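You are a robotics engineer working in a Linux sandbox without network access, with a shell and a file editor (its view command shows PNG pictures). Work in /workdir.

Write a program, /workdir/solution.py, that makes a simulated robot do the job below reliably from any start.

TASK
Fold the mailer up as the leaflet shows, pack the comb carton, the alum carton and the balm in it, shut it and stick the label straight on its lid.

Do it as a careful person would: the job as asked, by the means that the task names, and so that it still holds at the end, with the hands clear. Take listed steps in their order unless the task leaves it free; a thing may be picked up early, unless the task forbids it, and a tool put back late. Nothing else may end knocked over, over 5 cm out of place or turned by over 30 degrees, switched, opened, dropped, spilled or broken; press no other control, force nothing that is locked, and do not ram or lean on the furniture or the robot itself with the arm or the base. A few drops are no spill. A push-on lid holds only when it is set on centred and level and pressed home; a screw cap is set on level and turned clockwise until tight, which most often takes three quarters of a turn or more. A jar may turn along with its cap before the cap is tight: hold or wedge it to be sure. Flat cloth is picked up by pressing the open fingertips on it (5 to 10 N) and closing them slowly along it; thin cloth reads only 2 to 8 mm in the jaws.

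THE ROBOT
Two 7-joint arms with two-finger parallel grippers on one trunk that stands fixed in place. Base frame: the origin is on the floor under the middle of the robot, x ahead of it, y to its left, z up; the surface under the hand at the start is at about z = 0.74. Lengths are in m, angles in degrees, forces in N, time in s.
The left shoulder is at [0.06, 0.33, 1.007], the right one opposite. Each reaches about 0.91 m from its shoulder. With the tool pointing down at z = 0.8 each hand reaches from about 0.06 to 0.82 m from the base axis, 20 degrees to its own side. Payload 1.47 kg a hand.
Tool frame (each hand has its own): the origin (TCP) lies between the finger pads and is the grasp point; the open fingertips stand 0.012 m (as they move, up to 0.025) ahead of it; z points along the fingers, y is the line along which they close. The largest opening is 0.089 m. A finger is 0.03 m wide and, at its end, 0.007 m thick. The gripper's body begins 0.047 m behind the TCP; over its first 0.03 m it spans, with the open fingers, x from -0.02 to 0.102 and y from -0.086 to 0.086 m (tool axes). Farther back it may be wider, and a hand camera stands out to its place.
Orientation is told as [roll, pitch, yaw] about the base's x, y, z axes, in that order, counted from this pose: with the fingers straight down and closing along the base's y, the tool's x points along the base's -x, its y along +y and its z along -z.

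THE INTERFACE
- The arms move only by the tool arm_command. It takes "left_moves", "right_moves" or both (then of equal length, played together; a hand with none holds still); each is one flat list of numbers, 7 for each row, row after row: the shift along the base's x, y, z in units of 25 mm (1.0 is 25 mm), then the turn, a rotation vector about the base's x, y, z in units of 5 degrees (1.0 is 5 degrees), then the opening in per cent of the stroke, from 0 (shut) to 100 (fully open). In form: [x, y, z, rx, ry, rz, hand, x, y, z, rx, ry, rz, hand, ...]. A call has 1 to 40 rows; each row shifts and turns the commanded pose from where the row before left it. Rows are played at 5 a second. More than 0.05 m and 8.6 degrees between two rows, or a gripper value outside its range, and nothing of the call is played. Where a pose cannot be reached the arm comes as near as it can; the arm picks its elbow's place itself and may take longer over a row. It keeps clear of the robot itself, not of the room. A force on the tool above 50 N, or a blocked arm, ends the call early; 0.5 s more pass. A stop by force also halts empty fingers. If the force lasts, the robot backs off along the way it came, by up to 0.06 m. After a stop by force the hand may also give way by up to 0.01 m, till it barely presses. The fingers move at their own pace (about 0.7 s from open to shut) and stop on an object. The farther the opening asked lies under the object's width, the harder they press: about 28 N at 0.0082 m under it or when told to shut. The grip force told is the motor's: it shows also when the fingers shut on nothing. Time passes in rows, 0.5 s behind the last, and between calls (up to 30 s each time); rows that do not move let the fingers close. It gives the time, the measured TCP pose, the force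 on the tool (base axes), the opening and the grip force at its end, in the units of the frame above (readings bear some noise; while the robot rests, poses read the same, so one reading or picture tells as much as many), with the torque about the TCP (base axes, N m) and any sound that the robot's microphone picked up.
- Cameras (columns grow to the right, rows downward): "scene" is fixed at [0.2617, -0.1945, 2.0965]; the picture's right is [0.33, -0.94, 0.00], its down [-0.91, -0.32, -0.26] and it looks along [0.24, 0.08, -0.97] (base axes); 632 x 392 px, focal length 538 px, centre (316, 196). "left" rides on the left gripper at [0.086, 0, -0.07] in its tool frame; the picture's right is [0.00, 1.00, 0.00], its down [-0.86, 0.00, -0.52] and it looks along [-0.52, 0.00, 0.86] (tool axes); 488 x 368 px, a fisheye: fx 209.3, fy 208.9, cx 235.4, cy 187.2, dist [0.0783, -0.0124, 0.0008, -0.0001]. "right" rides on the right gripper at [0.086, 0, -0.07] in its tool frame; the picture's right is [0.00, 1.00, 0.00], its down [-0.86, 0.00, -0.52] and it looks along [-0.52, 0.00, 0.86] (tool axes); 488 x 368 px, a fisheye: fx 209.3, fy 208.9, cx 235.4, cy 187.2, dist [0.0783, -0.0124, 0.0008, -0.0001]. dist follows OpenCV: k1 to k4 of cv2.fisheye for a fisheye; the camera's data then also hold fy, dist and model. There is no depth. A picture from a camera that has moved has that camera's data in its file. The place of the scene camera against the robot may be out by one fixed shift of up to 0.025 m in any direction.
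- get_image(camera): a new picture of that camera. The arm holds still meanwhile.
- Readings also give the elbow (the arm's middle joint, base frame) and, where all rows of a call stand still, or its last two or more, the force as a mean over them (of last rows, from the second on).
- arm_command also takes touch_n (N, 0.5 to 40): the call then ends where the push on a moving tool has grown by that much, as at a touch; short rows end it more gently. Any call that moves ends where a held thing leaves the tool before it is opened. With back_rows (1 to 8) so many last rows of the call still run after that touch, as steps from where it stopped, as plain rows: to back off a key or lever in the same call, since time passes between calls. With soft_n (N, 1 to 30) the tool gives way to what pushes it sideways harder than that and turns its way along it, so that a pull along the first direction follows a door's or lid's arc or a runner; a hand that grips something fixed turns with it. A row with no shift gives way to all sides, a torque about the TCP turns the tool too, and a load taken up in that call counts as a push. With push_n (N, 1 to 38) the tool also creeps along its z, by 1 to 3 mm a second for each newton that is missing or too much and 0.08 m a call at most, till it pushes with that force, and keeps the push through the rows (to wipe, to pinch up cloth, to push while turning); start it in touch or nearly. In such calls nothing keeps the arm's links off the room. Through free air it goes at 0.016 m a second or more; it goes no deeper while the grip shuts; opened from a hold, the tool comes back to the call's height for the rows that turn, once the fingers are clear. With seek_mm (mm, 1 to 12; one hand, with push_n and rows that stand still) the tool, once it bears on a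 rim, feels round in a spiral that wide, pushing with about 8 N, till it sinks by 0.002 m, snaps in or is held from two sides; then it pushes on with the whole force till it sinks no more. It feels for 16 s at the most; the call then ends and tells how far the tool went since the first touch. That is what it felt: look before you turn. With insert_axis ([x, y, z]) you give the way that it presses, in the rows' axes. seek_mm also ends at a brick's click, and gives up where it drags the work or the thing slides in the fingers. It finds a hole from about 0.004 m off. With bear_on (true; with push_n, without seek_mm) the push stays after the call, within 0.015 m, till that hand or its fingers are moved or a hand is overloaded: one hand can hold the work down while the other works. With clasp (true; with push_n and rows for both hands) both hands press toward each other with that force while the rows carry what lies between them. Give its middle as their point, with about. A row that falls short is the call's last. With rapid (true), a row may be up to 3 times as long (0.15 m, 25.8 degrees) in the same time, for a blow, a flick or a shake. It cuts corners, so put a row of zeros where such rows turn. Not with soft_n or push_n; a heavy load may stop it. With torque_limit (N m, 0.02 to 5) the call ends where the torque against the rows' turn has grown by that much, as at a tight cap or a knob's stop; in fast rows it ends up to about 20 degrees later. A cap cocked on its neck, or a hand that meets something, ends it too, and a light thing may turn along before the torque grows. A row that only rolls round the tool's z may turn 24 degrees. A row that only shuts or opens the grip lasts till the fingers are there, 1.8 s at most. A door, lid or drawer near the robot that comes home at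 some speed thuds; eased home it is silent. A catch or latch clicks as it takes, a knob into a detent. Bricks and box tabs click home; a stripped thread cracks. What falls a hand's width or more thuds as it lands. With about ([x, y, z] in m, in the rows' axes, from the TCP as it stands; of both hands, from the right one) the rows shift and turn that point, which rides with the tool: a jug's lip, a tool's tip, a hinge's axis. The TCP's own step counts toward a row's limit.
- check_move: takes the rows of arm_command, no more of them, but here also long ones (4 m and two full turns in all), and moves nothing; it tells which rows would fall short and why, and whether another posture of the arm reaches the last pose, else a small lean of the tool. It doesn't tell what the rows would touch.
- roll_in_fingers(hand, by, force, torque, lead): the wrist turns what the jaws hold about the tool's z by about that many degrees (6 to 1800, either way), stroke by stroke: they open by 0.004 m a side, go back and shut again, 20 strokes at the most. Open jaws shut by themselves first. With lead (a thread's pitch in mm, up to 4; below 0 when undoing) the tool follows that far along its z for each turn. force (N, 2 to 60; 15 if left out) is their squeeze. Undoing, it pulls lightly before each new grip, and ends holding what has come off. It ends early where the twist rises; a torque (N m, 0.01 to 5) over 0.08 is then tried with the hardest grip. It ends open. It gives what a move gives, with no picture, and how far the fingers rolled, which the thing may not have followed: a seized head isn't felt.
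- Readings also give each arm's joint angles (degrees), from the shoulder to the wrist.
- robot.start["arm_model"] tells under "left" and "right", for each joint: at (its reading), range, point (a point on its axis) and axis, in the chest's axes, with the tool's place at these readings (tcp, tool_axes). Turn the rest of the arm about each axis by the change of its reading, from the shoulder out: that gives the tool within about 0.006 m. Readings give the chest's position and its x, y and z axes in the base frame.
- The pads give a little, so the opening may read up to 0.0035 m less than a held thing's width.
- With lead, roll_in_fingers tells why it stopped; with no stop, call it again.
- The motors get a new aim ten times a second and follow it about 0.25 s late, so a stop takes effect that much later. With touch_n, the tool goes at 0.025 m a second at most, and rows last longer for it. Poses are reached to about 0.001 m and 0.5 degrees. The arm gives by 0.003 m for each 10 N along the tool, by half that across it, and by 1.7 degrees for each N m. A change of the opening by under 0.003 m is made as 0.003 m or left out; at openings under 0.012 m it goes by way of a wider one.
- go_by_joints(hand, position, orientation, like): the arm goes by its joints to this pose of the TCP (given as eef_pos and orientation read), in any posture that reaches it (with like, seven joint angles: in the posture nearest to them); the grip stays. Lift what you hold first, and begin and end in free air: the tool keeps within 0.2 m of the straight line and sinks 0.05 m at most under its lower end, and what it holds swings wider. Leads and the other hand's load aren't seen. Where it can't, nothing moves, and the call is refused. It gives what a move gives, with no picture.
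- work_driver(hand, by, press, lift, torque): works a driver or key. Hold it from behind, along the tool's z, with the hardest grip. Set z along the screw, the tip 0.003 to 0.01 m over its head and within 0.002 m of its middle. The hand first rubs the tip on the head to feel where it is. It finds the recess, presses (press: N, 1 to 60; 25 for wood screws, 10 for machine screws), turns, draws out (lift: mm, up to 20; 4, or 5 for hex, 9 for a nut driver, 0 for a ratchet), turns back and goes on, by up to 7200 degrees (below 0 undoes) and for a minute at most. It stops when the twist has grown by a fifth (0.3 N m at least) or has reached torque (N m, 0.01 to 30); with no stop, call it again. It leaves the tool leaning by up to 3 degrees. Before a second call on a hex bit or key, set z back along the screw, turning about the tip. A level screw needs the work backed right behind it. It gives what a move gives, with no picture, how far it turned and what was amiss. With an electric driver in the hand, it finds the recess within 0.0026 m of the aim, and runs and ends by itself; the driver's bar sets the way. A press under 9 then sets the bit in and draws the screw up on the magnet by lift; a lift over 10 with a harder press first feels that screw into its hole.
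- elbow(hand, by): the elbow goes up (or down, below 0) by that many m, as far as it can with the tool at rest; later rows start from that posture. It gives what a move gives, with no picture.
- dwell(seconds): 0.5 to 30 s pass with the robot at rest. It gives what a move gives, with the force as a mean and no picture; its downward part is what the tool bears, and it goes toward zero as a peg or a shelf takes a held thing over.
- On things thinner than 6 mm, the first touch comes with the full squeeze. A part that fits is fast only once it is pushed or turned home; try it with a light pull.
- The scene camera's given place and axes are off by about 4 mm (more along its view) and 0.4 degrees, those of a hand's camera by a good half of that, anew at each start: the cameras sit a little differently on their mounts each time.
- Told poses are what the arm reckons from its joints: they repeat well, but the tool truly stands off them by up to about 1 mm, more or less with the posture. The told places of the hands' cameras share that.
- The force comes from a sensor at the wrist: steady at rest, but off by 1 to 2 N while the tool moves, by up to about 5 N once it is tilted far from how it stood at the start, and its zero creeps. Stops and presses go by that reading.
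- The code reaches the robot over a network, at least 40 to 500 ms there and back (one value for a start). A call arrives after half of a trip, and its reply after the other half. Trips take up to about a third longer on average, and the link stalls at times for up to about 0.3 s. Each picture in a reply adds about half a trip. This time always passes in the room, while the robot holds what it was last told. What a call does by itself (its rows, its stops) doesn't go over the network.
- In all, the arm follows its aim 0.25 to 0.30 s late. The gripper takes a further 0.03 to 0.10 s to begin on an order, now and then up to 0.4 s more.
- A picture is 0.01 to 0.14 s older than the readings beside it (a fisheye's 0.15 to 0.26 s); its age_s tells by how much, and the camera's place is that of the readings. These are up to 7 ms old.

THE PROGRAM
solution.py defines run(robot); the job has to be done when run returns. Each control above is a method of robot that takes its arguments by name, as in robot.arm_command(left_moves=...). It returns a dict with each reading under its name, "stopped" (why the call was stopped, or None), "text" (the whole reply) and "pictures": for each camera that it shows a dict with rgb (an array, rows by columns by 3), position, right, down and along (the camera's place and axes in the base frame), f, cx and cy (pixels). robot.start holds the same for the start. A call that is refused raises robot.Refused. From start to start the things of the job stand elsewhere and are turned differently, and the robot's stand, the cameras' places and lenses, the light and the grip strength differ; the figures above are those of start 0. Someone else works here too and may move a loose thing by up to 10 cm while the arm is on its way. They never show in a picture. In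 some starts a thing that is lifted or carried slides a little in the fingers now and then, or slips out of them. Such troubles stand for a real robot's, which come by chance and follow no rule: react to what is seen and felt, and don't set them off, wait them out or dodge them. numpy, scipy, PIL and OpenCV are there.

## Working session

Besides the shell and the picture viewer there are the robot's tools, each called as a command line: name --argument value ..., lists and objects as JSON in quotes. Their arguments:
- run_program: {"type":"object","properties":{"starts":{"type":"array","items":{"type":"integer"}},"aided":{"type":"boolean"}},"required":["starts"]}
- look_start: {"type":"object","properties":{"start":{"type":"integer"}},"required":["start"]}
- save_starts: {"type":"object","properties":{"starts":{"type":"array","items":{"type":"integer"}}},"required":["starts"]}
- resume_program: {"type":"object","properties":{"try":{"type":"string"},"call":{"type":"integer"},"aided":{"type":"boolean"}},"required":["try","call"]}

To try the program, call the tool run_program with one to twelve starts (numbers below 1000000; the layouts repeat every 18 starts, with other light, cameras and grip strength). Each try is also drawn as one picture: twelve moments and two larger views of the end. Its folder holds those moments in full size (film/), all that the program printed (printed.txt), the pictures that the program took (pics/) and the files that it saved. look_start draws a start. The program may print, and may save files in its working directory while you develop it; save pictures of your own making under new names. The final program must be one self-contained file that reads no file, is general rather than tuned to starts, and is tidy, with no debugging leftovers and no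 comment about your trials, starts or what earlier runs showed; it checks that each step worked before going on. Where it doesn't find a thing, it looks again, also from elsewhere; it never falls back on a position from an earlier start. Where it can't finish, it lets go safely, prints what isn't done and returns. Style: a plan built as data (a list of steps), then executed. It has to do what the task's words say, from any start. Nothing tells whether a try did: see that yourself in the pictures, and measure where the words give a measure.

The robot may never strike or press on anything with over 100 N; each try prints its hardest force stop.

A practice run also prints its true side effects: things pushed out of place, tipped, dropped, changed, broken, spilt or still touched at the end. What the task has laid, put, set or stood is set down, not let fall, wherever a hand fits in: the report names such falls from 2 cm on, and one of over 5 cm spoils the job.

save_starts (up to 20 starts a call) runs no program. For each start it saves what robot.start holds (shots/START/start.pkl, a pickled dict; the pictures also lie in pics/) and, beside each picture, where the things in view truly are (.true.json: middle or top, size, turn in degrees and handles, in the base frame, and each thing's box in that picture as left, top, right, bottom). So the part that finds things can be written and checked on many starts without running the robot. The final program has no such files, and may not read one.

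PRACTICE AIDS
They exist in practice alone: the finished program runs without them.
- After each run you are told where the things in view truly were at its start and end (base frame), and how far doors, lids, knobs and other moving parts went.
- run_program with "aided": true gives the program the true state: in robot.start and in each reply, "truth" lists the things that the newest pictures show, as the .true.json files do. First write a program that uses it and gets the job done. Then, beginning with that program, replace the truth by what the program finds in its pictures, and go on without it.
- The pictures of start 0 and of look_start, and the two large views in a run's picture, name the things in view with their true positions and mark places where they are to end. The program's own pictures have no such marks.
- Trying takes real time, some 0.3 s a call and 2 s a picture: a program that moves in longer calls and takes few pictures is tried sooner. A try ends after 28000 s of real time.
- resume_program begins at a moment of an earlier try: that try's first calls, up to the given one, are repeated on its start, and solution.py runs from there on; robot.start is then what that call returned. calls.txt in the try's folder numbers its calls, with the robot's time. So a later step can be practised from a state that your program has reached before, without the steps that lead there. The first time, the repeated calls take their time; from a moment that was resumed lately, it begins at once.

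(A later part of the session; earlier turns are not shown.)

run_program --starts '[68,69,70,71,72,73,74,75,76,77,78,79]'

```text
start 68: the program ran to its end; ended at 1207 s after 813 calls; force stops 0; side effects: none; picture: runs/072_start68/film.png
truly, at the start (base frame, m): mailer middle [0.419, 0.006, 0.741], turned -117.0 degrees; comb carton middle [0.643, 0.12, 0.748], turned -43.0 degrees; mailer inside top [0.423, 0.004, 0.743], turned -117.0 degrees; alum carton middle [0.391, 0.208, 0.748], turned 127.0 degrees; balm middle [0.518, 0.316, 0.748], turned -102.0 degrees; label middle [0.599, -0.35, 0.815], turned -69.0 degrees; mailer right back ear middle [0.441, -0.116, 0.741], turned to 0.0 degrees (shut 90.0, open 0.0); mailer right lid wing middle [0.51, -0.146, 0.741], turned to 0.0 degrees (shut 90.0, open 0.0); mailer right outer wall middle [0.367, -0.098, 0.741], turned to -0.0 degrees (shut 90.0, open 0.0); mailer back wall middle [0.487, -0.028, 0.741], turned to -0.0 degrees (shut 90.0, open 0.0); mailer right wall top middle [0.351, -0.13, 0.741], turned to -0.0 degrees (shut 90.0, open 0.0); mailer lid middle [0.554, -0.061, 0.741], turned to -0.0 degrees (shut 90.0, open 0.0); mailer left inner wall middle [0.502, 0.173, 0.741], turned to -0.0 degrees (shut 90.0, open 0.0); mailer right inner wall middle [0.336, -0.161, 0.741], turned to -0.0 degrees (shut 90.0, open 0.0); mailer left front ear middle [0.397, 0.127, 0.741], turned to -0.0 degrees (shut 90.0, open 0.0); mailer left wall top middle [0.487, 0.142, 0.741], turned to -0.0 degrees (shut 90.0, open 0.0)
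truly, at the end (base frame, m): mailer middle [0.468, 0.001, 0.741], turned -92.0 degrees; label middle [0.466, -0.018, 0.806], turned -93.0 degrees; mailer right wall top middle [0.465, -0.079, 0.807], turned to 84.6 degrees (shut 90.0, open 0.0); mailer left wall top middle [0.471, 0.082, 0.807], turned to 84.5 degrees (shut 90.0, open 0.0); mailer right outer wall middle [0.465, -0.082, 0.774], turned to 89.6 degrees (shut 90.0, open 0.0); mailer right lid wing middle [0.468, -0.066, 0.782], turned to 101.1 degrees (shut 90.0, open 0.0); mailer left outer wall middle [0.471, 0.085, 0.774], turned to 89.6 degrees (shut 90.0, open 0.0); mailer left inner wall middle [0.471, 0.078, 0.776], turned to 94.8 degrees (shut 90.0, open 0.0); mailer lid middle [0.469, 0.001, 0.805], turned to 91.5 degrees (shut 90.0, open 0.0); mailer front wall middle [0.424, 0.003, 0.774], turned to 89.3 degrees (shut 90.0, open 0.0); mailer back wall middle [0.511, 0.0, 0.774], turned to 91.1 degrees (shut 90.0, open 0.0); label feeder middle [0.656, -0.328, 0.777], turned -69.0 degrees
truly, parts that move: mailer right back ear turns from 90 (shut) to 0 (open) degrees: 0 at the start, -1 to 90.1 on the way, 89.3 at the end; mailer right lid wing turns from 90 (shut) to 0 (open) degrees: 0 at the start, -0.1 to 172 on the way, 101.1 at the end; mailer right outer wall turns from 90 (shut) to 0 (open) degrees: -0 at the start, -0 to 90.4 on the way, 89.6 at the end; mailer back wall turns from 90 (shut) to 0 (open) degrees: -0 at the start, -0 to 138.3 on the way, 91.1 at the end; mailer right wall top turns from 90 (shut) to 0 (open) degrees: -0 at the start, -0 to 98.5 on the way, 84.6 at the end; mailer lid turns from 90 (shut) to 0 (open) degrees: -0 at the start, -6.1 to 91.5 on the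 way, 91.5 at the end; mailer left inner wall turns from 90 (shut) to 0 (open) degrees: -0 at the start, -0.1 to 109.2 on the way, 94.8 at the end; mailer right inner wall turns from 90 (shut) to 0 (open) degrees: -0 at the start, -0 to 111.2 on the way, 94.8 at the end
The mailer is folded, packed, shut and labelled.

start 69: the program ran to its end; ended at 1361 s after 807 calls; force stops 0; side effects: none; picture: runs/072_start69/film.png
truly, at the start (base frame, m): mailer middle [0.506, -0.065, 0.741], turned -126.0 degrees; comb carton middle [0.653, 0.337, 0.748], turned 171.0 degrees; mailer inside top [0.509, -0.067, 0.743], turned -126.0 degrees; alum carton middle [0.57, 0.245, 0.748], turned -67.0 degrees; balm middle [0.426, 0.185, 0.748], turned 145.0 degrees; label middle [0.572, -0.361, 0.815], turned -52.0 degrees; mailer right back ear middle [0.508, -0.188, 0.741], turned to 0.0 degrees (shut 90.0, open 0.0); mailer right outer wall middle [0.437, -0.158, 0.741], turned to -0.0 degrees (shut 90.0, open 0.0); mailer right wall top middle [0.416, -0.187, 0.741], turned to -0.0 degrees (shut 90.0, open 0.0); mailer right inner wall middle [0.396, -0.216, 0.741], turned to -0.0 degrees (shut 90.0, open 0.0); mailer right lid wing middle [0.57, -0.229, 0.741], turned to 0.0 degrees (shut 90.0, open 0.0); mailer back wall middle [0.567, -0.109, 0.741], turned to -0.0 degrees (shut 90.0, open 0.0); mailer right front ear middle [0.388, -0.101, 0.741], turned to -0.0 degrees (shut 90.0, open 0.0); label feeder middle [0.62, -0.324, 0.777], turned -52.0 degrees; mailer lid middle [0.627, -0.153, 0.741], turned to -0.0 degrees (shut 90.0, open 0.0); mailer front wall middle [0.445, -0.02, 0.741], turned to 0.0 degrees (shut 90.0, open 0.0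)
truly, at the end (base frame, m): label middle [0.482, -0.019, 0.806], turned -95.0 degrees; mailer right wall top middle [0.48, -0.077, 0.807], turned to 86.8 degrees (shut 90.0, open 0.0); mailer left wall top middle [0.481, 0.084, 0.807], turned to 85.1 degrees (shut 90.0, open 0.0); mailer right outer wall middle [0.48, -0.08, 0.774], turned to 89.6 degrees (shut 90.0, open 0.0); mailer left outer wall middle [0.481, 0.087, 0.774], turned to 89.6 degrees (shut 90.0, open 0.0); mailer right inner wall middle [0.48, -0.073, 0.775], turned to 92.6 degrees (shut 90.0, open 0.0); mailer left inner wall middle [0.481, 0.08, 0.775], turned to 94.3 degrees (shut 90.0, open 0.0); mailer lid middle [0.481, 0.004, 0.805], turned to 91.5 degrees (shut 90.0, open 0.0); mailer front wall middle [0.437, 0.004, 0.774], turned to 89.3 degrees (shut 90.0, open 0.0); label feeder middle [0.62, -0.324, 0.777], turned -52.0 degrees
truly, parts that move: mailer right back ear turns from 90 (shut) to 0 (open) degrees: 0 at the start, -3.3 to 90 on the way, 89.3 at the end; mailer right outer wall turns from 90 (shut) to 0 (open) degrees: -0 at the start, -0 to 90.4 on the way, 89.6 at the end; mailer right wall top turns from 90 (shut) to 0 (open) degrees: -0 at the start, -0.1 to 99.9 on the way, 86.8 at the end; mailer right inner wall turns from 90 (shut) to 0 (open) degrees: -0 at the start, -0 to 109.5 on the way, 92.6 at the end; mailer right lid wing turns from 90 (shut) to 0 (open) degrees: 0 at the start, -0.4 to 172 on the way, 98.9 at the end; mailer back wall turns from 90 (shut) to 0 (open) degrees: -0 at the start, -0 to 138.2 on the way, 91.1 at the end; mailer right front ear turns from 90 (shut) to 0 (open) degrees: -0 at the start, -1.1 to 90 on the way, 89.3 at the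 end; mailer lid turns from 90 (shut) to 0 (open) degrees: -0 at the start, -7.6 to 91.5 on the way, 91.5 at the end
The mailer is folded, packed, shut and labelled.

start 70: the program ran to its end; ended at 1203 s after 779 calls; force stops 0; side effects: none; picture: runs/072_start70/film.png
truly, at the start (base frame, m): mailer middle [0.336, 0.134, 0.741], turned -108.0 degrees; comb carton middle [0.608, 0.345, 0.748], turned 3.0 degrees; mailer inside top [0.34, 0.133, 0.743], turned -108.0 degrees; alum carton middle [0.421, 0.384, 0.748], turned 163.0 degrees; balm middle [0.367, 0.495, 0.748], turned 44.0 degrees; label middle [0.324, -0.238, 0.815], turned -73.0 degrees; mailer lid middle [0.479, 0.087, 0.741], turned to -0.0 degrees (shut 90.0, open 0.0); mailer right lid wing middle [0.449, -0.003, 0.741], turned to 0.0 degrees (shut 90.0, open 0.0); mailer back wall middle [0.409, 0.11, 0.741], turned to -0.0 degrees (shut 90.0, open 0.0); mailer tuck flap middle [0.547, 0.065, 0.741], turned to -0.0 degrees (shut 90.0, open 0.0); mailer right back ear middle [0.376, 0.017, 0.741], turned to 0.0 degrees (shut 90.0, open 0.0); mailer left lid wing middle [0.508, 0.178, 0.741], turned to 0.0 degrees (shut 90.0, open 0.0); mailer left back ear middle [0.438, 0.205, 0.741], turned to 0.0 degrees (shut 90.0, open 0.0); mailer right outer wall middle [0.3, 0.024, 0.741], turned to -0.0 degrees (shut 90.0, open 0.0); mailer right wall top middle [0.289, -0.01, 0.741], turned to -0.0 degrees (shut 90.0, open 0.0); mailer right inner wall middle [0.278, -0.044, 0.741], turned to -0.0 degrees (shut 90.0, open 0.0)
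truly, at the end (base frame, m): label middle [0.465, 0.104, 0.806], turned -93.0 degrees; mailer right wall top middle [0.464, 0.043, 0.807], turned to 88.2 degrees (shut 90.0, open 0.0); mailer left wall top middle [0.471, 0.203, 0.807], turned to 82.7 degrees (shut 90.0, open 0.0); mailer right outer wall middle [0.463, 0.039, 0.774], turned to 89.6 degrees (shut 90.0, open 0.0); mailer left outer wall middle [0.471, 0.206, 0.774], turned to 89.6 degrees (shut 90.0, open 0.0); mailer left inner wall middle [0.471, 0.199, 0.776], turned to 96.6 degrees (shut 90.0, open 0.0); mailer right inner wall middle [0.464, 0.047, 0.775], turned to 91.2 degrees (shut 90.0, open 0.0); label feeder middle [0.382, -0.221, 0.777], turned -73.0 degrees; mailer lid middle [0.468, 0.123, 0.805], turned to 91.5 degrees (shut 90.0, open 0.0); mailer front wall middle [0.423, 0.125, 0.774], turned to 89.3 degrees (shut 90.0, open 0.0); mailer leaflet middle [0.812, 0.028, 0.873], turned -81.0 degrees
truly, parts that move: mailer lid turns from 90 (shut) to 0 (open) degrees: -0 at the start, -6.6 to 91.5 on the way, 91.5 at the end; mailer right lid wing turns from 90 (shut) to 0 (open) degrees: 0 at the start, 0 to 172 on the way, 94 at the end; mailer back wall turns from 90 (shut) to 0 (open) degrees: -0 at the start, -0 to 138 on the way, 91.1 at the end; mailer tuck flap turns from 90 (shut) to 0 (open) degrees: -0 at the start, -0.7 to 115 on the way, 88.1 at the end; mailer right back ear turns from 90 (shut) to 0 (open) degrees: 0 at the start, -3.1 to 90.1 on the way, 89.3 at the end; mailer left lid wing turns from 90 (shut) to 0 (open) degrees: 0 at the start, -3.2 to 172 on the way, 101.2 at the end; mailer left back ear turns from 90 (shut) to 0 (open) degrees: 0 at the start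, -3.1 to 90 on the way, 89.3 at the end; mailer right outer wall turns from 90 (shut) to 0 (open) degrees: -0 at the start, -0 to 90.4 on the way, 89.6 at the end
The mailer is folded, packed, shut and labelled.

start 71: the program ran to its end; ended at 968 s after 680 calls; force stops 0; side effects: none; picture: runs/072_start71/film.png
truly, at the start (base frame, m): mailer middle [0.523, 0.006, 0.741], turned -84.0 degrees; comb carton middle [0.725, 0.213, 0.748], turned 43.0 degrees; mailer inside top [0.527, 0.006, 0.743], turned -84.0 degrees; alum carton middle [0.626, 0.296, 0.748], turned 26.0 degrees; balm middle [0.421, 0.208, 0.748], turned -79.0 degrees; label middle [0.533, -0.373, 0.815], turned -97.0 degrees; mailer left inner wall middle [0.505, 0.192, 0.741], turned to -0.0 degrees (shut 90.0, open 0.0); mailer left wall top middle [0.508, 0.157, 0.741], turned to -0.0 degrees (shut 90.0, open 0.0); mailer left front ear middle [0.44, 0.097, 0.741], turned to -0.0 degrees (shut 90.0, open 0.0); mailer left outer wall middle [0.512, 0.121, 0.741], turned to -0.0 degrees (shut 90.0, open 0.0); mailer right front ear middle [0.459, -0.1, 0.741], turned to -0.0 degrees (shut 90.0, open 0.0); mailer front wall middle [0.448, -0.002, 0.741], turned to 0.0 degrees (shut 90.0, open 0.0); mailer right outer wall middle [0.535, -0.11, 0.741], turned to -0.0 degrees (shut 90.0, open 0.0); mailer left back ear middle [0.587, 0.111, 0.741], turned to 0.0 degrees (shut 90.0, open 0.0); mailer right wall top middle [0.539, -0.145, 0.741], turned to -0.0 degrees (shut 90.0, open 0.0); mailer right inner wall middle [0.542, -0.18, 0.741], turned to -0.0 degrees (shut 90.0, open 0.0)
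truly, at the end (base frame, m): mailer middle [0.468, 0.0, 0.741], turned -95.0 degrees; comb carton middle [0.725, 0.213, 0.748], turned 43.0 degrees; mailer inside top [0.472, -0.001, 0.743], turned -95.0 degrees; alum carton middle [0.626, 0.296, 0.748], turned 26.0 degrees; balm middle [0.419, 0.274, 0.748], turned -80.0 degrees; label middle [0.533, -0.373, 0.815], turned -97.0 degrees; mailer right lid wing middle [0.503, -0.099, 0.847], turned to 0.9 degrees (shut 90.0, open 0.0); mailer left lid wing middle [0.519, 0.091, 0.847], turned to 1.0 degrees (shut 90.0, open 0.0); mailer tuck flap middle [0.51, -0.004, 0.919], turned to 1.2 degrees (shut 90.0, open 0.0); mailer right wall top middle [0.461, -0.08, 0.807], turned to 83.7 degrees (shut 90.0, open 0.0); mailer left wall top middle [0.475, 0.08, 0.807], turned to 86.5 degrees (shut 90.0, open 0.0); mailer lid middle [0.511, -0.004, 0.848], turned to 0.9 degrees (shut 90.0, open 0.0); mailer right outer wall middle [0.461, -0.084, 0.774], turned to 89.6 degrees (shut 90.0, open 0.0); mailer right inner wall middle [0.462, -0.076, 0.776], turned to 95.6 degrees (shut 90.0, open 0.0); mailer left outer wall middle [0.475, 0.083, 0.774], turned to 89.6 degrees (shut 90.0, open 0.0); mailer left inner wall middle [0.475, 0.076, 0.775], turned to 92.9 degrees (shut 90.0, open 0.0)
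truly, parts that move: mailer left inner wall turns from 90 (shut) to 0 (open) degrees: -0 at the start, -0 to 109.6 on the way, 92.9 at the end; mailer left wall top turns from 90 (shut) to 0 (open) degrees: -0 at the start, -0.8 to 99.7 on the way, 86.5 at the end; mailer left front ear turns from 90 (shut) to 0 (open) degrees: -0 at the start, -1 to 90 on the way, 89.3 at the end; mailer left outer wall turns from 90 (shut) to 0 (open) degrees: -0 at the start, -0.5 to 90.4 on the way, 89.6 at the end; mailer right front ear turns from 90 (shut) to 0 (open) degrees: -0 at the start, -1 to 90 on the way, 89.3 at the end; mailer front wall turns from 90 (shut) to 0 (open) degrees: 0 at the start, 0 to 90.7 on the way, 90.3 at the end; mailer right outer wall turns from 90 (shut) to 0 (open) degrees: -0 at the start, -0 to 90.4 on the way, 89.6 at the end; mailer left back ear turns from 90 (shut) to 0 (open) degrees: 0 at the start, -3 to 90 on the way, 89.3 at the end
Trying to pack the comb carton: the fingers did not get down beside the comb carton.
Trying to pack the comb carton: the fingers did not get down beside the comb carton.
Trying to pack the comb carton: the fingers did not get down beside the comb carton.
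Trying to pack the comb carton: the fingers did not get down beside the comb carton.
Trying to pack the comb carton: the fingers did not get down beside the comb carton.
Not done: pack the comb carton; pack the alum carton; pack the balm; crease the tuck flap; turn the left wing in; turn the right wing in; shut the lid; lay the label on the lid; press the label down.

start 72: the program ran to its end; ended at 1245 s after 807 calls; force stops 0; side effects: none; picture: runs/072_start72/film.png
truly, at the start (base frame, m): mailer middle [0.483, -0.081, 0.741], turned -95.0 degrees; comb carton middle [0.646, 0.135, 0.748], turned -134.0 degrees; mailer inside top [0.487, -0.081, 0.743], turned -95.0 degrees; alum carton middle [0.547, 0.182, 0.748], turned 24.0 degrees; balm middle [0.675, 0.326, 0.748], turned 46.0 degrees; label middle [0.636, -0.384, 0.815], turned -57.0 degrees; mailer left inner wall middle [0.5, 0.105, 0.741], turned to -0.0 degrees (shut 90.0, open 0.0); mailer right front ear middle [0.4, -0.172, 0.741], turned to -0.0 degrees (shut 90.0, open 0.0); mailer right outer wall middle [0.473, -0.196, 0.741], turned to -0.0 degrees (shut 90.0, open 0.0); mailer left wall top middle [0.497, 0.071, 0.741], turned to -0.0 degrees (shut 90.0, open 0.0); mailer right wall top middle [0.469, -0.232, 0.741], turned to -0.0 degrees (shut 90.0, open 0.0); mailer right inner wall middle [0.466, -0.267, 0.741], turned to -0.0 degrees (shut 90.0, open 0.0); mailer front wall middle [0.408, -0.074, 0.741], turned to -0.0 degrees (shut 90.0, open 0.0); mailer left outer wall middle [0.494, 0.035, 0.741], turned to -0.0 degrees (shut 90.0, open 0.0); mailer right back ear middle [0.548, -0.186, 0.741], turned to 0.0 degrees (shut 90.0, open 0.0);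 mailer left front ear middle [0.418, 0.025, 0.741], turned to -0.0 degrees (shut 90.0, open 0.0)
truly, at the end (base frame, m): label middle [0.468, -0.017, 0.806], turned -93.0 degrees; mailer right wall top middle [0.467, -0.079, 0.807], turned to 83.7 degrees (shut 90.0, open 0.0); mailer left wall top middle [0.47, 0.082, 0.807], turned to 82.0 degrees (shut 90.0, open 0.0); mailer right outer wall middle [0.467, -0.082, 0.774], turned to 89.6 degrees (shut 90.0, open 0.0); mailer left outer wall middle [0.47, 0.085, 0.774], turned to 89.6 degrees (shut 90.0, open 0.0); mailer right inner wall middle [0.467, -0.075, 0.776], turned to 95.7 degrees (shut 90.0, open 0.0); mailer left inner wall middle [0.469, 0.078, 0.776], turned to 97.3 degrees (shut 90.0, open 0.0); mailer lid middle [0.469, 0.002, 0.805], turned to 91.5 degrees (shut 90.0, open 0.0); mailer front wall middle [0.425, 0.002, 0.774], turned to 89.3 degrees (shut 90.0, open 0.0); mailer back wall middle [0.511, 0.001, 0.774], turned to 91.1 degrees (shut 90.0, open 0.0); label feeder middle [0.687, -0.351, 0.777], turned -57.0 degrees
truly, parts that move: mailer left inner wall turns from 90 (shut) to 0 (open) degrees: -0 at the start, -0 to 109.2 on the way, 97.3 at the end; mailer right front ear turns from 90 (shut) to 0 (open) degrees: -0 at the start, -1 to 90 on the way, 89.3 at the end; mailer right outer wall turns from 90 (shut) to 0 (open) degrees: -0 at the start, -0 to 90.4 on the way, 89.6 at the end; mailer left wall top turns from 90 (shut) to 0 (open) degrees: -0 at the start, -0.9 to 98.8 on the way, 82 at the end; mailer right wall top turns from 90 (shut) to 0 (open) degrees: -0 at the start, -0 to 98.3 on the way, 83.7 at the end; mailer right inner wall turns from 90 (shut)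 to 0 (open) degrees: -0 at the start, -0 to 109.6 on the way, 95.7 at the end; mailer front wall turns from 90 (shut) to 0 (open) degrees: -0 at the start, -0 to 91.2 on the way, 89.3 at the end; mailer left outer wall turns from 90 (shut) to 0 (open) degrees: -0 at the start, -0.1 to 90.4 on the way, 89.6 at the end
The mailer is folded, packed, shut and labelled.

start 73: the program ran to its end; ended at 1602 s after 888 calls; force stops 0; side effects: none; picture: runs/072_start73/film.png
truly, at the start (base frame, m): mailer middle [0.295, -0.035, 0.741], turned -93.0 degrees; comb carton middle [0.376, 0.337, 0.748], turned 20.0 degrees; mailer inside top [0.299, -0.035, 0.743], turned -93.0 degrees; alum carton middle [0.269, 0.235, 0.748], turned 170.0 degrees; balm middle [0.443, 0.192, 0.748], turned 48.0 degrees; label middle [0.409, -0.372, 0.815], turned -55.0 degrees; mailer right lid wing middle [0.439, -0.137, 0.741], turned to 0.0 degrees (shut 90.0, open 0.0); mailer right back ear middle [0.364, -0.137, 0.741], turned to 0.0 degrees (shut 90.0, open 0.0); mailer lid middle [0.445, -0.042, 0.741], turned to -0.0 degrees (shut 90.0, open 0.0); mailer back wall middle [0.371, -0.039, 0.741], turned to -0.0 degrees (shut 90.0, open 0.0); label feeder middle [0.459, -0.337, 0.777], turned -55.0 degrees; mailer tuck flap middle [0.516, -0.046, 0.741], turned to -0.0 degrees (shut 90.0, open 0.0); mailer right outer wall middle [0.289, -0.151, 0.741], turned to -0.0 degrees (shut 90.0, open 0.0); mailer right wall top middle [0.288, -0.186, 0.741], turned to -0.0 degrees (shut 90.0, open 0.0); mailer right inner wall middle [0.286, -0.221, 0.741], turned to -0.0 degrees (shut 90.0, open 0.0); mailer left lid wing middle [0.449, 0.053, 0.741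], turned to 0.0 degrees (shut 90.0, open 0.0)
truly, at the end (base frame, m): label middle [0.413, -0.084, 0.806], turned -93.0 degrees; mailer right wall top middle [0.409, -0.142, 0.807], turned to 83.4 degrees (shut 90.0, open 0.0); mailer left wall top middle [0.414, 0.018, 0.807], turned to 85.1 degrees (shut 90.0, open 0.0); label feeder middle [0.459, -0.337, 0.777], turned -55.0 degrees; mailer right outer wall middle [0.409, -0.146, 0.774], turned to 89.6 degrees (shut 90.0, open 0.0); mailer left outer wall middle [0.414, 0.021, 0.774], turned to 89.6 degrees (shut 90.0, open 0.0); mailer right inner wall middle [0.409, -0.139, 0.776], turned to 96.0 degrees (shut 90.0, open 0.0); mailer left inner wall middle [0.414, 0.014, 0.775], turned to 94.2 degrees (shut 90.0, open 0.0); mailer lid middle [0.412, -0.062, 0.805], turned to 91.5 degrees (shut 90.0, open 0.0); mailer front wall middle [0.367, -0.061, 0.774], turned to 89.3 degrees (shut 90.0, open 0.0); mailer back wall middle [0.454, -0.064, 0.774], turned to 91.1 degrees (shut 90.0, open 0.0); mailer leaflet middle [0.717, 0.061, 0.873], turned -84.0 degrees
truly, parts that move: mailer right lid wing turns from 90 (shut) to 0 (open) degrees: 0 at the start, -1.5 to 172 on the way, 95.6 at the end; mailer right back ear turns from 90 (shut) to 0 (open) degrees: 0 at the start, -3 to 90 on the way, 89.3 at the end; mailer lid turns from 90 (shut) to 0 (open) degrees: -0 at the start, -7.7 to 91.5 on the way, 91.5 at the end; mailer back wall turns from 90 (shut) to 0 (open) degrees: -0 at the start, -0 to 137.9 on the way, 91.1 at the end; mailer tuck flap turns from 90 (shut) to 0 (open) degrees: -0 at the start, -0.3 to 115 on the way, 88.1 at the end; mailer right outer wall turns from 90 (shut) to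 0 (open) degrees: -0 at the start, -0 to 90.4 on the way, 89.6 at the end; mailer right wall top turns from 90 (shut) to 0 (open) degrees: -0 at the start, -0 to 99.3 on the way, 83.4 at the end; mailer right inner wall turns from 90 (shut) to 0 (open) degrees: -0 at the start, -0 to 109.6 on the way, 96 at the end
Trying to pack the alum carton: the load slipped from the fingers.
The mailer is folded, packed, shut and labelled.

start 74: the program ran to its end; ended at 1257 s after 819 calls; force stops 0; side effects: none; picture: runs/072_start74/film.png
truly, at the start (base frame, m): mailer middle [0.313, 0.186, 0.741], turned -109.0 degrees; comb carton middle [0.529, 0.498, 0.748], turned 80.0 degrees; mailer inside top [0.316, 0.185, 0.743], turned -109.0 degrees; alum carton middle [0.324, 0.444, 0.748], turned -94.0 degrees; balm middle [0.474, 0.33, 0.748], turned -174.0 degrees; label middle [0.391, -0.269, 0.815], turned -78.0 degrees; mailer left inner wall middle [0.373, 0.363, 0.741], turned to -0.0 degrees (shut 90.0, open 0.0); mailer left wall top middle [0.362, 0.33, 0.741], turned to -0.0 degrees (shut 90.0, open 0.0); mailer left outer wall middle [0.35, 0.296, 0.741], turned to -0.0 degrees (shut 90.0, open 0.0); mailer left front ear middle [0.274, 0.304, 0.741], turned to -0.0 degrees (shut 90.0, open 0.0); mailer right lid wing middle [0.423, 0.048, 0.741], turned to 0.0 degrees (shut 90.0, open 0.0); mailer right back ear middle [0.351, 0.069, 0.741], turned to 0.0 degrees (shut 90.0, open 0.0); mailer left back ear middle [0.415, 0.256, 0.741], turned to 0.0 degrees (shut 90.0, open 0.0); mailer lid middle [0.455, 0.138, 0.741], turned to -0.0 degrees (shut 90.0, open 0.0); mailer back wall middle [0.385, 0.162, 0.741], turned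 to -0.0 degrees (shut 90.0, open 0.0); mailer right outer wall middle [0.275, 0.077, 0.741], turned to -0.0 degrees (shut 90.0, open 0.0)
truly, at the end (base frame, m): mailer middle [0.407, 0.089, 0.741], turned -92.0 degrees; label middle [0.405, 0.069, 0.806], turned -93.0 degrees; mailer left wall top middle [0.41, 0.169, 0.807], turned to 88.0 degrees (shut 90.0, open 0.0); mailer right wall top middle [0.403, 0.009, 0.807], turned to 84.0 degrees (shut 90.0, open 0.0); mailer left outer wall middle [0.41, 0.173, 0.774], turned to 89.6 degrees (shut 90.0, open 0.0); mailer right outer wall middle [0.403, 0.006, 0.774], turned to 89.6 degrees (shut 90.0, open 0.0); mailer right inner wall middle [0.403, 0.013, 0.776], turned to 95.3 degrees (shut 90.0, open 0.0); label feeder middle [0.451, -0.256, 0.777], turned -78.0 degrees; mailer lid middle [0.407, 0.089, 0.805], turned to 91.5 degrees (shut 90.0, open 0.0); mailer front wall middle [0.363, 0.091, 0.774], turned to 89.3 degrees (shut 90.0, open 0.0); mailer back wall middle [0.45, 0.087, 0.774], turned to 91.0 degrees (shut 90.0, open 0.0); mailer leaflet middle [0.73, 0.041, 0.873], turned -102.0 degrees
truly, parts that move: mailer left inner wall turns from 90 (shut) to 0 (open) degrees: -0 at the start, -0 to 108.8 on the way, 91.3 at the end; mailer left wall top turns from 90 (shut) to 0 (open) degrees: -0 at the start, -1 to 99.7 on the way, 88 at the end; mailer left outer wall turns from 90 (shut) to 0 (open) degrees: -0 at the start, -0.1 to 90.4 on the way, 89.6 at the end; mailer left front ear turns from 90 (shut) to 0 (open) degrees: -0 at the start, -0.9 to 90.1 on the way, 89.3 at the end; mailer right lid wing turns from 90 (shut) to 0 (open) degrees: 0 at the start, 0 to 172 on the way,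 99.8 at the end; mailer right back ear turns from 90 (shut) to 0 (open) degrees: 0 at the start, -3.3 to 90.1 on the way, 89.3 at the end; mailer left back ear turns from 90 (shut) to 0 (open) degrees: 0 at the start, -3.3 to 90 on the way, 89.3 at the end; mailer lid turns from 90 (shut) to 0 (open) degrees: -0 at the start, -7.5 to 91.5 on the way, 91.5 at the end
The mailer is folded, packed, shut and labelled.

start 75: the program ran to its end; ended at 1563 s after 853 calls; force stops 0; side effects: none; picture: runs/072_start75/film.png
truly, at the start (base frame, m): mailer middle [0.441, 0.086, 0.741], turned 113.0 degrees; comb carton middle [0.573, 0.385, 0.748], turned 21.0 degrees; mailer inside top [0.438, 0.084, 0.743], turned 113.0 degrees; alum carton middle [0.269, 0.343, 0.748], turned 99.0 degrees; balm middle [0.262, 0.252, 0.748], turned 41.0 degrees; label middle [0.348, -0.236, 0.815], turned -127.0 degrees; mailer left outer wall middle [0.487, -0.021, 0.741], turned to -0.0 degrees (shut 90.0, open 0.0); mailer left wall top middle [0.501, -0.054, 0.741], turned to -0.0 degrees (shut 90.0, open 0.0); mailer left back ear middle [0.411, -0.034, 0.741], turned to 0.0 degrees (shut 90.0, open 0.0); mailer left inner wall middle [0.514, -0.086, 0.741], turned to -0.0 degrees (shut 90.0, open 0.0); mailer left front ear middle [0.548, 0.024, 0.741], turned to -0.0 degrees (shut 90.0, open 0.0); mailer back wall middle [0.371, 0.056, 0.741], turned to -0.0 degrees (shut 90.0, open 0.0); mailer left lid wing middle [0.341, -0.06, 0.741], turned to 0.0 degrees (shut 90.0, open 0.0); mailer right inner wall middle [0.368, 0.258, 0.741], turned to -0.0 degrees (shut 90.0, open 0.0); mailer front wall middle [0.511, 0.115, 0.741], turned to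 -0.0 degrees (shut 90.0, open 0.0); mailer right wall top middle [0.382, 0.226, 0.741], turned to -0.0 degrees (shut 90.0, open 0.0)
truly, at the end (base frame, m): mailer middle [0.423, 0.086, 0.741], turned -91.0 degrees; label middle [0.424, 0.067, 0.806], turned -90.0 degrees; mailer right wall top middle [0.422, 0.006, 0.807], turned to 87.1 degrees (shut 90.0, open 0.0); mailer left wall top middle [0.424, 0.166, 0.807], turned to 81.7 degrees (shut 90.0, open 0.0); mailer right outer wall middle [0.422, 0.003, 0.774], turned to 89.6 degrees (shut 90.0, open 0.0); mailer left outer wall middle [0.424, 0.17, 0.774], turned to 89.6 degrees (shut 90.0, open 0.0); mailer right inner wall middle [0.422, 0.01, 0.775], turned to 92.2 degrees (shut 90.0, open 0.0); mailer lid middle [0.424, 0.086, 0.805], turned to 91.5 degrees (shut 90.0, open 0.0); label feeder middle [0.397, -0.273, 0.777], turned -127.0 degrees; mailer front wall middle [0.379, 0.087, 0.774], turned to 89.3 degrees (shut 90.0, open 0.0); mailer back wall middle [0.466, 0.086, 0.774], turned to 91.0 degrees (shut 90.0, open 0.0); mailer leaflet middle [0.747, 0.025, 0.873], turned -103.0 degrees
truly, parts that move: mailer left outer wall turns from 90 (shut) to 0 (open) degrees: -0 at the start, -0.1 to 90.4 on the way, 89.6 at the end; mailer left wall top turns from 90 (shut) to 0 (open) degrees: -0 at the start, -0.9 to 98.7 on the way, 81.7 at the end; mailer left back ear turns from 90 (shut) to 0 (open) degrees: 0 at the start, -3.3 to 90 on the way, 89.3 at the end; mailer left inner wall turns from 90 (shut) to 0 (open) degrees: -0 at the start, -0.2 to 110.1 on the way, 97.6 at the end; mailer left front ear turns from 90 (shut) to 0 (open) degrees: -0 at the start, -1.1 to 90.1 on the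 way, 89.3 at the end; mailer back wall turns from 90 (shut) to 0 (open) degrees: -0 at the start, -0 to 138.1 on the way, 91 at the end; mailer left lid wing turns from 90 (shut) to 0 (open) degrees: 0 at the start, -0.1 to 172 on the way, 101.5 at the end; mailer right inner wall turns from 90 (shut) to 0 (open) degrees: -0 at the start, -0 to 109.9 on the way, 92.2 at the end
Trying to start the back wall's crease: the back wall stayed flat.
The mailer is folded, packed, shut and labelled.

start 76: the program ran to its end; ended at 1350 s after 813 calls; force stops 1, the hardest at 50 N; side effects: none; picture: runs/072_start76/film.png
truly, at the start (base frame, m): mailer middle [0.455, 0.027, 0.741], turned 172.0 degrees; comb carton middle [0.41, 0.239, 0.748], turned 85.0 degrees; mailer inside top [0.454, 0.023, 0.743], turned 172.0 degrees; alum carton middle [0.527, 0.183, 0.748], turned -76.0 degrees; balm middle [0.337, 0.201, 0.748], turned 48.0 degrees; label middle [0.482, -0.306, 0.815], turned -127.0 degrees; mailer lid middle [0.434, -0.122, 0.741], turned to -0.0 degrees (shut 90.0, open 0.0); mailer tuck flap middle [0.424, -0.192, 0.741], turned to -0.0 degrees (shut 90.0, open 0.0); mailer back wall middle [0.444, -0.048, 0.741], turned to -0.0 degrees (shut 90.0, open 0.0); mailer front wall middle [0.465, 0.102, 0.741], turned to -0.0 degrees (shut 90.0, open 0.0); mailer left lid wing middle [0.529, -0.133, 0.741], turned to 0.0 degrees (shut 90.0, open 0.0); mailer right front ear middle [0.367, 0.114, 0.741], turned to -0.0 degrees (shut 90.0, open 0.0); mailer right lid wing middle [0.34, -0.107, 0.741], turned to 0.0 degrees (shut 90.0, open 0.0); mailer left back ear middle [0.542, -0.06, 0.741], turned to 0.0 degrees (shut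 90.0, open 0.0); mailer right back ear middle [0.347, -0.033, 0.741], turned to 0.0 degrees (shut 90.0, open 0.0); mailer left front ear middle [0.563, 0.087, 0.741], turned to -0.0 degrees (shut 90.0, open 0.0)
truly, at the end (base frame, m): label middle [0.474, -0.003, 0.806], turned -94.0 degrees; mailer right wall top middle [0.47, -0.064, 0.807], turned to 87.2 degrees (shut 90.0, open 0.0); mailer left wall top middle [0.48, 0.096, 0.807], turned to 85.2 degrees (shut 90.0, open 0.0); mailer right outer wall middle [0.47, -0.067, 0.774], turned to 89.6 degrees (shut 90.0, open 0.0); mailer left outer wall middle [0.481, 0.1, 0.774], turned to 89.6 degrees (shut 90.0, open 0.0); mailer right inner wall middle [0.47, -0.06, 0.775], turned to 92.2 degrees (shut 90.0, open 0.0); mailer lid middle [0.475, 0.016, 0.805], turned to 91.5 degrees (shut 90.0, open 0.0); label feeder middle [0.531, -0.342, 0.777], turned -127.0 degrees; mailer front wall middle [0.431, 0.019, 0.774], turned to 89.3 degrees (shut 90.0, open 0.0); mailer leaflet middle [0.84, -0.082, 0.873], turned -89.0 degrees
truly, parts that move: mailer lid turns from 90 (shut) to 0 (open) degrees: -0 at the start, -7.1 to 91.5 on the way, 91.5 at the end; mailer tuck flap turns from 90 (shut) to 0 (open) degrees: -0 at the start, -1.6 to 115 on the way, 88.1 at the end; mailer back wall turns from 90 (shut) to 0 (open) degrees: -0 at the start, -0 to 138 on the way, 91.1 at the end; mailer front wall turns from 90 (shut) to 0 (open) degrees: -0 at the start, -0 to 91.2 on the way, 89.3 at the end; mailer left lid wing turns from 90 (shut) to 0 (open) degrees: 0 at the start, -2.1 to 172 on the way, 101.4 at the end; mailer right front ear turns from 90 (shut) to 0 (open) degrees: -0 at the start, -1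 to 90 on the way, 89.3 at the end; mailer right lid wing turns from 90 (shut) to 0 (open) degrees: 0 at the start, -1.5 to 172 on the way, 93.7 at the end; mailer left back ear turns from 90 (shut) to 0 (open) degrees: 0 at the start, -3.1 to 90 on the way, 89.3 at the end
Trying to lay the mailer square to the robot: stopped in row 1 (left hand): the force on the tool passed its limit at 50 N (the readings are from after the stop); the commanded pose is now the measured one.
The mailer is folded, packed, shut and labelled.

start 77: the program ran to its end; ended at 1615 s after 855 calls; force stops 0; side effects: none; picture: runs/072_start77/film.png
truly, at the start (base frame, m): mailer middle [0.469, 0.035, 0.741], turned 113.0 degrees; comb carton middle [0.416, 0.347, 0.748], turned 124.0 degrees; mailer inside top [0.465, 0.033, 0.743], turned 113.0 degrees; alum carton middle [0.305, 0.282, 0.748], turned 130.0 degrees; balm middle [0.281, 0.175, 0.748], turned -12.0 degrees; label middle [0.317, -0.242, 0.815], turned -68.0 degrees; mailer back wall middle [0.399, 0.005, 0.741], turned to -0.0 degrees (shut 90.0, open 0.0); mailer lid middle [0.331, -0.024, 0.741], turned to -0.0 degrees (shut 90.0, open 0.0); mailer left back ear middle [0.44, -0.085, 0.741], turned to 0.0 degrees (shut 90.0, open 0.0); mailer left lid wing middle [0.37, -0.111, 0.741], turned to 0.0 degrees (shut 90.0, open 0.0); label feeder middle [0.374, -0.219, 0.777], turned -68.0 degrees; mailer tuck flap middle [0.266, -0.052, 0.741], turned to -0.0 degrees (shut 90.0, open 0.0); mailer left outer wall middle [0.515, -0.072, 0.741], turned to -0.0 degrees (shut 90.0, open 0.0); mailer right back ear middle [0.362, 0.096, 0.741], turned to 0.0 degrees (shut 90.0, open 0.0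); mailer right lid wing middle [0.295, 0.064, 0.741], turned to 0.0 degrees (shut 90.0, open 0.0); mailer left wall top middle [0.529, -0.105, 0.741], turned to -0.0 degrees (shut 90.0, open 0.0)
truly, at the end (base frame, m): label middle [0.505, 0.081, 0.806], turned -91.0 degrees; mailer right wall top middle [0.504, 0.021, 0.807], turned to 86.4 degrees (shut 90.0, open 0.0); mailer left wall top middle [0.507, 0.181, 0.807], turned to 84.0 degrees (shut 90.0, open 0.0); mailer right outer wall middle [0.504, 0.017, 0.774], turned to 89.6 degrees (shut 90.0, open 0.0); mailer left outer wall middle [0.507, 0.184, 0.774], turned to 89.6 degrees (shut 90.0, open 0.0); mailer right inner wall middle [0.504, 0.024, 0.775], turned to 92.9 degrees (shut 90.0, open 0.0); mailer lid middle [0.506, 0.101, 0.805], turned to 91.5 degrees (shut 90.0, open 0.0); label feeder middle [0.374, -0.219, 0.777], turned -68.0 degrees; mailer front wall middle [0.462, 0.102, 0.774], turned to 89.4 degrees (shut 90.0, open 0.0); mailer back wall middle [0.548, 0.1, 0.774], turned to 91.0 degrees (shut 90.0, open 0.0); mailer leaflet middle [0.799, 0.136, 0.873], turned -88.0 degrees
truly, parts that move: mailer back wall turns from 90 (shut) to 0 (open) degrees: -0 at the start, -0 to 138.1 on the way, 91 at the end; mailer lid turns from 90 (shut) to 0 (open) degrees: -0 at the start, -6.6 to 91.5 on the way, 91.5 at the end; mailer left back ear turns from 90 (shut) to 0 (open) degrees: 0 at the start, -3.2 to 90 on the way, 89.3 at the end; mailer left lid wing turns from 90 (shut) to 0 (open) degrees: 0 at the start, -2.5 to 172 on the way, 101.5 at the end; mailer tuck flap turns from 90 (shut) to 0 (open) degrees: -0 at the start, -0 to 115 on the way, 88.1 at the end; mailer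 left outer wall turns from 90 (shut) to 0 (open) degrees: -0 at the start, -0 to 90.4 on the way, 89.6 at the end; mailer right back ear turns from 90 (shut) to 0 (open) degrees: 0 at the start, -3.2 to 90 on the way, 89.3 at the end; mailer right lid wing turns from 90 (shut) to 0 (open) degrees: 0 at the start, -0.2 to 172 on the way, 96.4 at the end
Trying to start the back wall's crease: the back wall stayed flat.
The mailer is folded, packed, shut and labelled.

start 78: the program ran to its end; ended at 1391 s after 983 calls; force stops 0; side effects: none; picture: runs/072_start78/film.png
truly, at the start (base frame, m): mailer middle [0.312, -0.038, 0.741], turned -110.0 degrees; comb carton middle [0.552, 0.299, 0.748], turned -99.0 degrees; mailer inside top [0.315, -0.04, 0.743], turned -110.0 degrees; alum carton middle [0.346, 0.379, 0.748], turned -59.0 degrees; balm middle [0.348, 0.264, 0.748], turned -23.0 degrees; label middle [0.284, -0.361, 0.815], turned -81.0 degrees; mailer lid middle [0.453, -0.089, 0.741], turned to -0.0 degrees (shut 90.0, open 0.0); mailer right lid wing middle [0.419, -0.179, 0.741], turned to 0.0 degrees (shut 90.0, open 0.0); mailer tuck flap middle [0.519, -0.113, 0.741], turned to -0.0 degrees (shut 90.0, open 0.0); mailer back wall middle [0.383, -0.064, 0.741], turned to -0.0 degrees (shut 90.0, open 0.0); mailer right back ear middle [0.348, -0.156, 0.741], turned to 0.0 degrees (shut 90.0, open 0.0); mailer left lid wing middle [0.484, 0.001, 0.741], turned to 0.0 degrees (shut 90.0, open 0.0); mailer left back ear middle [0.415, 0.029, 0.741], turned to 0.0 degrees (shut 90.0, open 0.0); mailer right outer wall middle [0.272, -0.147, 0.741], turned to -0.0 degrees (shut 90.0, open 0.0); mailer right wall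 top middle [0.26, -0.181, 0.741], turned to -0.0 degrees (shut 90.0, open 0.0); label feeder middle [0.344, -0.352, 0.777], turned -81.0 degrees
truly, at the end (base frame, m): mailer middle [0.423, -0.081, 0.741], turned -92.0 degrees; label middle [0.421, -0.101, 0.806], turned -92.0 degrees; mailer right wall top middle [0.421, -0.162, 0.807], turned to 83.4 degrees (shut 90.0, open 0.0); mailer left wall top middle [0.426, -0.001, 0.807], turned to 85.3 degrees (shut 90.0, open 0.0); label feeder middle [0.344, -0.352, 0.777], turned -81.0 degrees; mailer right outer wall middle [0.421, -0.165, 0.774], turned to 89.6 degrees (shut 90.0, open 0.0); mailer left outer wall middle [0.426, 0.002, 0.774], turned to 89.6 degrees (shut 90.0, open 0.0); mailer right inner wall middle [0.421, -0.158, 0.776], turned to 95.9 degrees (shut 90.0, open 0.0); mailer lid middle [0.424, -0.081, 0.805], turned to 91.5 degrees (shut 90.0, open 0.0); mailer front wall middle [0.38, -0.08, 0.774], turned to 89.3 degrees (shut 90.0, open 0.0); mailer back wall middle [0.466, -0.083, 0.774], turned to 91.1 degrees (shut 90.0, open 0.0); mailer leaflet middle [0.749, 0.093, 0.873], turned -100.0 degrees
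truly, parts that move: mailer lid turns from 90 (shut) to 0 (open) degrees: -0 at the start, -8 to 91.5 on the way, 91.5 at the end; mailer right lid wing turns from 90 (shut) to 0 (open) degrees: 0 at the start, 0 to 172 on the way, 101.1 at the end; mailer tuck flap turns from 90 (shut) to 0 (open) degrees: -0 at the start, -0 to 115 on the way, 88.1 at the end; mailer back wall turns from 90 (shut) to 0 (open) degrees: -0 at the start, -0 to 138.1 on the way, 91.1 at the end; mailer right back ear turns from 90 (shut) to 0 (open) degrees: 0 at the start, -3.2 to 90 on the way, 89.3 at the end; mailer left lid wing turns from 90 (shut) to 0 (open) degrees: 0 at the start, -3.4 to 172 on the way, 101.1 at the end; mailer left back ear turns from 90 (shut) to 0 (open) degrees: 0 at the start, -3.2 to 90 on the way, 89.3 at the end; mailer right outer wall turns from 90 (shut) to 0 (open) degrees: -0 at the start, -0 to 90.4 on the way, 89.6 at the end
Trying to start the back wall's crease: the back wall stayed flat.
Trying to start the back wall's crease: the back wall stayed flat.
Trying to pack the comb carton: the load slipped from the fingers.
The mailer is folded, packed, shut and labelled.

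start 79: the program ran to its end; ended at 1275 s after 806 calls; force stops 0; side effects: none; picture: runs/072_start79/film.png
truly, at the start (base frame, m): mailer middle [0.399, -0.021, 0.741], turned -120.0 degrees; comb carton middle [0.629, 0.251, 0.748], turned 45.0 degrees; mailer inside top [0.402, -0.023, 0.743], turned -120.0 degrees; alum carton middle [0.356, 0.33, 0.748], turned 1.0 degrees; balm middle [0.336, 0.212, 0.748], turned -115.0 degrees; label middle [0.398, -0.359, 0.815], turned -97.0 degrees; mailer right back ear middle [0.413, -0.144, 0.741], turned to 0.0 degrees (shut 90.0, open 0.0); mailer back wall middle [0.465, -0.06, 0.741], turned to -0.0 degrees (shut 90.0, open 0.0); mailer right lid wing middle [0.479, -0.179, 0.741], turned to 0.0 degrees (shut 90.0, open 0.0); mailer lid middle [0.529, -0.098, 0.741], turned to -0.0 degrees (shut 90.0, open 0.0); mailer right outer wall middle [0.34, -0.121, 0.741], turned to -0.0 degrees (shut 90.0, open 0.0); mailer left inner wall middle [0.493, 0.14, 0.741], turned to -0.0 degrees (shut 90.0, open 0.0); mailer left front ear middle [0.385, 0.101, 0.741], turned to -0.0 degrees (shut 90.0, open 0.0); mailer left wall top middle [0.476, 0.11, 0.741], turned to -0.0 degrees (shut 90.0, open 0.0); mailer right wall top middle [0.322, -0.152, 0.741], turned to -0.0 degrees (shut 90.0, open 0.0); mailer tuck flap middle [0.589, -0.133, 0.741], turned to -0.0 degrees (shut 90.0, open 0.0)
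truly, at the end (base frame, m): label middle [0.482, -0.019, 0.806], turned -93.0 degrees; mailer left wall top middle [0.488, 0.083, 0.807], turned to 82.9 degrees (shut 90.0, open 0.0); mailer right wall top middle [0.48, -0.077, 0.807], turned to 86.1 degrees (shut 90.0, open 0.0); mailer left outer wall middle [0.488, 0.086, 0.774], turned to 89.6 degrees (shut 90.0, open 0.0); mailer right outer wall middle [0.48, -0.081, 0.774], turned to 89.6 degrees (shut 90.0, open 0.0); mailer left inner wall middle [0.487, 0.079, 0.776], turned to 96.4 degrees (shut 90.0, open 0.0); mailer right inner wall middle [0.48, -0.073, 0.775], turned to 93.3 degrees (shut 90.0, open 0.0); mailer lid middle [0.484, 0.003, 0.805], turned to 91.5 degrees (shut 90.0, open 0.0); label feeder middle [0.458, -0.366, 0.777], turned -97.0 degrees; mailer front wall middle [0.44, 0.005, 0.774], turned to 89.4 degrees (shut 90.0, open 0.0); mailer leaflet middle [0.777, -0.16, 0.873], turned -84.0 degrees
truly, parts that move: mailer right back ear turns from 90 (shut) to 0 (open) degrees: 0 at the start, -3 to 90 on the way, 89.3 at the end; mailer back wall turns from 90 (shut) to 0 (open) degrees: -0 at the start, -0 to 137.9 on the way, 91 at the end; mailer right lid wing turns from 90 (shut) to 0 (open) degrees: 0 at the start, -0.1 to 172 on the way, 101.2 at the end; mailer lid turns from 90 (shut) to 0 (open) degrees: -0 at the start, -7.7 to 91.5 on the way, 91.5 at the end; mailer right outer wall turns from 90 (shut) to 0 (open) degrees: -0 at the start, -0 to 90.4 on the way, 89.6 at the end; mailer left inner wall turns from 90 (shut) to 0 (open) degrees: -0 at the start, -0 to 109.2 on the way, 96.4 at the end; mailer left front ear turns from 90 (shut) to 0 (open) degrees: -0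 at the start, -1 to 90 on the way, 89.3 at the end; mailer left wall top turns from 90 (shut) to 0 (open) degrees: -0 at the start, -0.9 to 99.6 on the way, 82.9 at the end
Trying to lay the mailer square to the robot: the load slipped from the fingers.
The mailer is folded, packed, shut and labelled.
```

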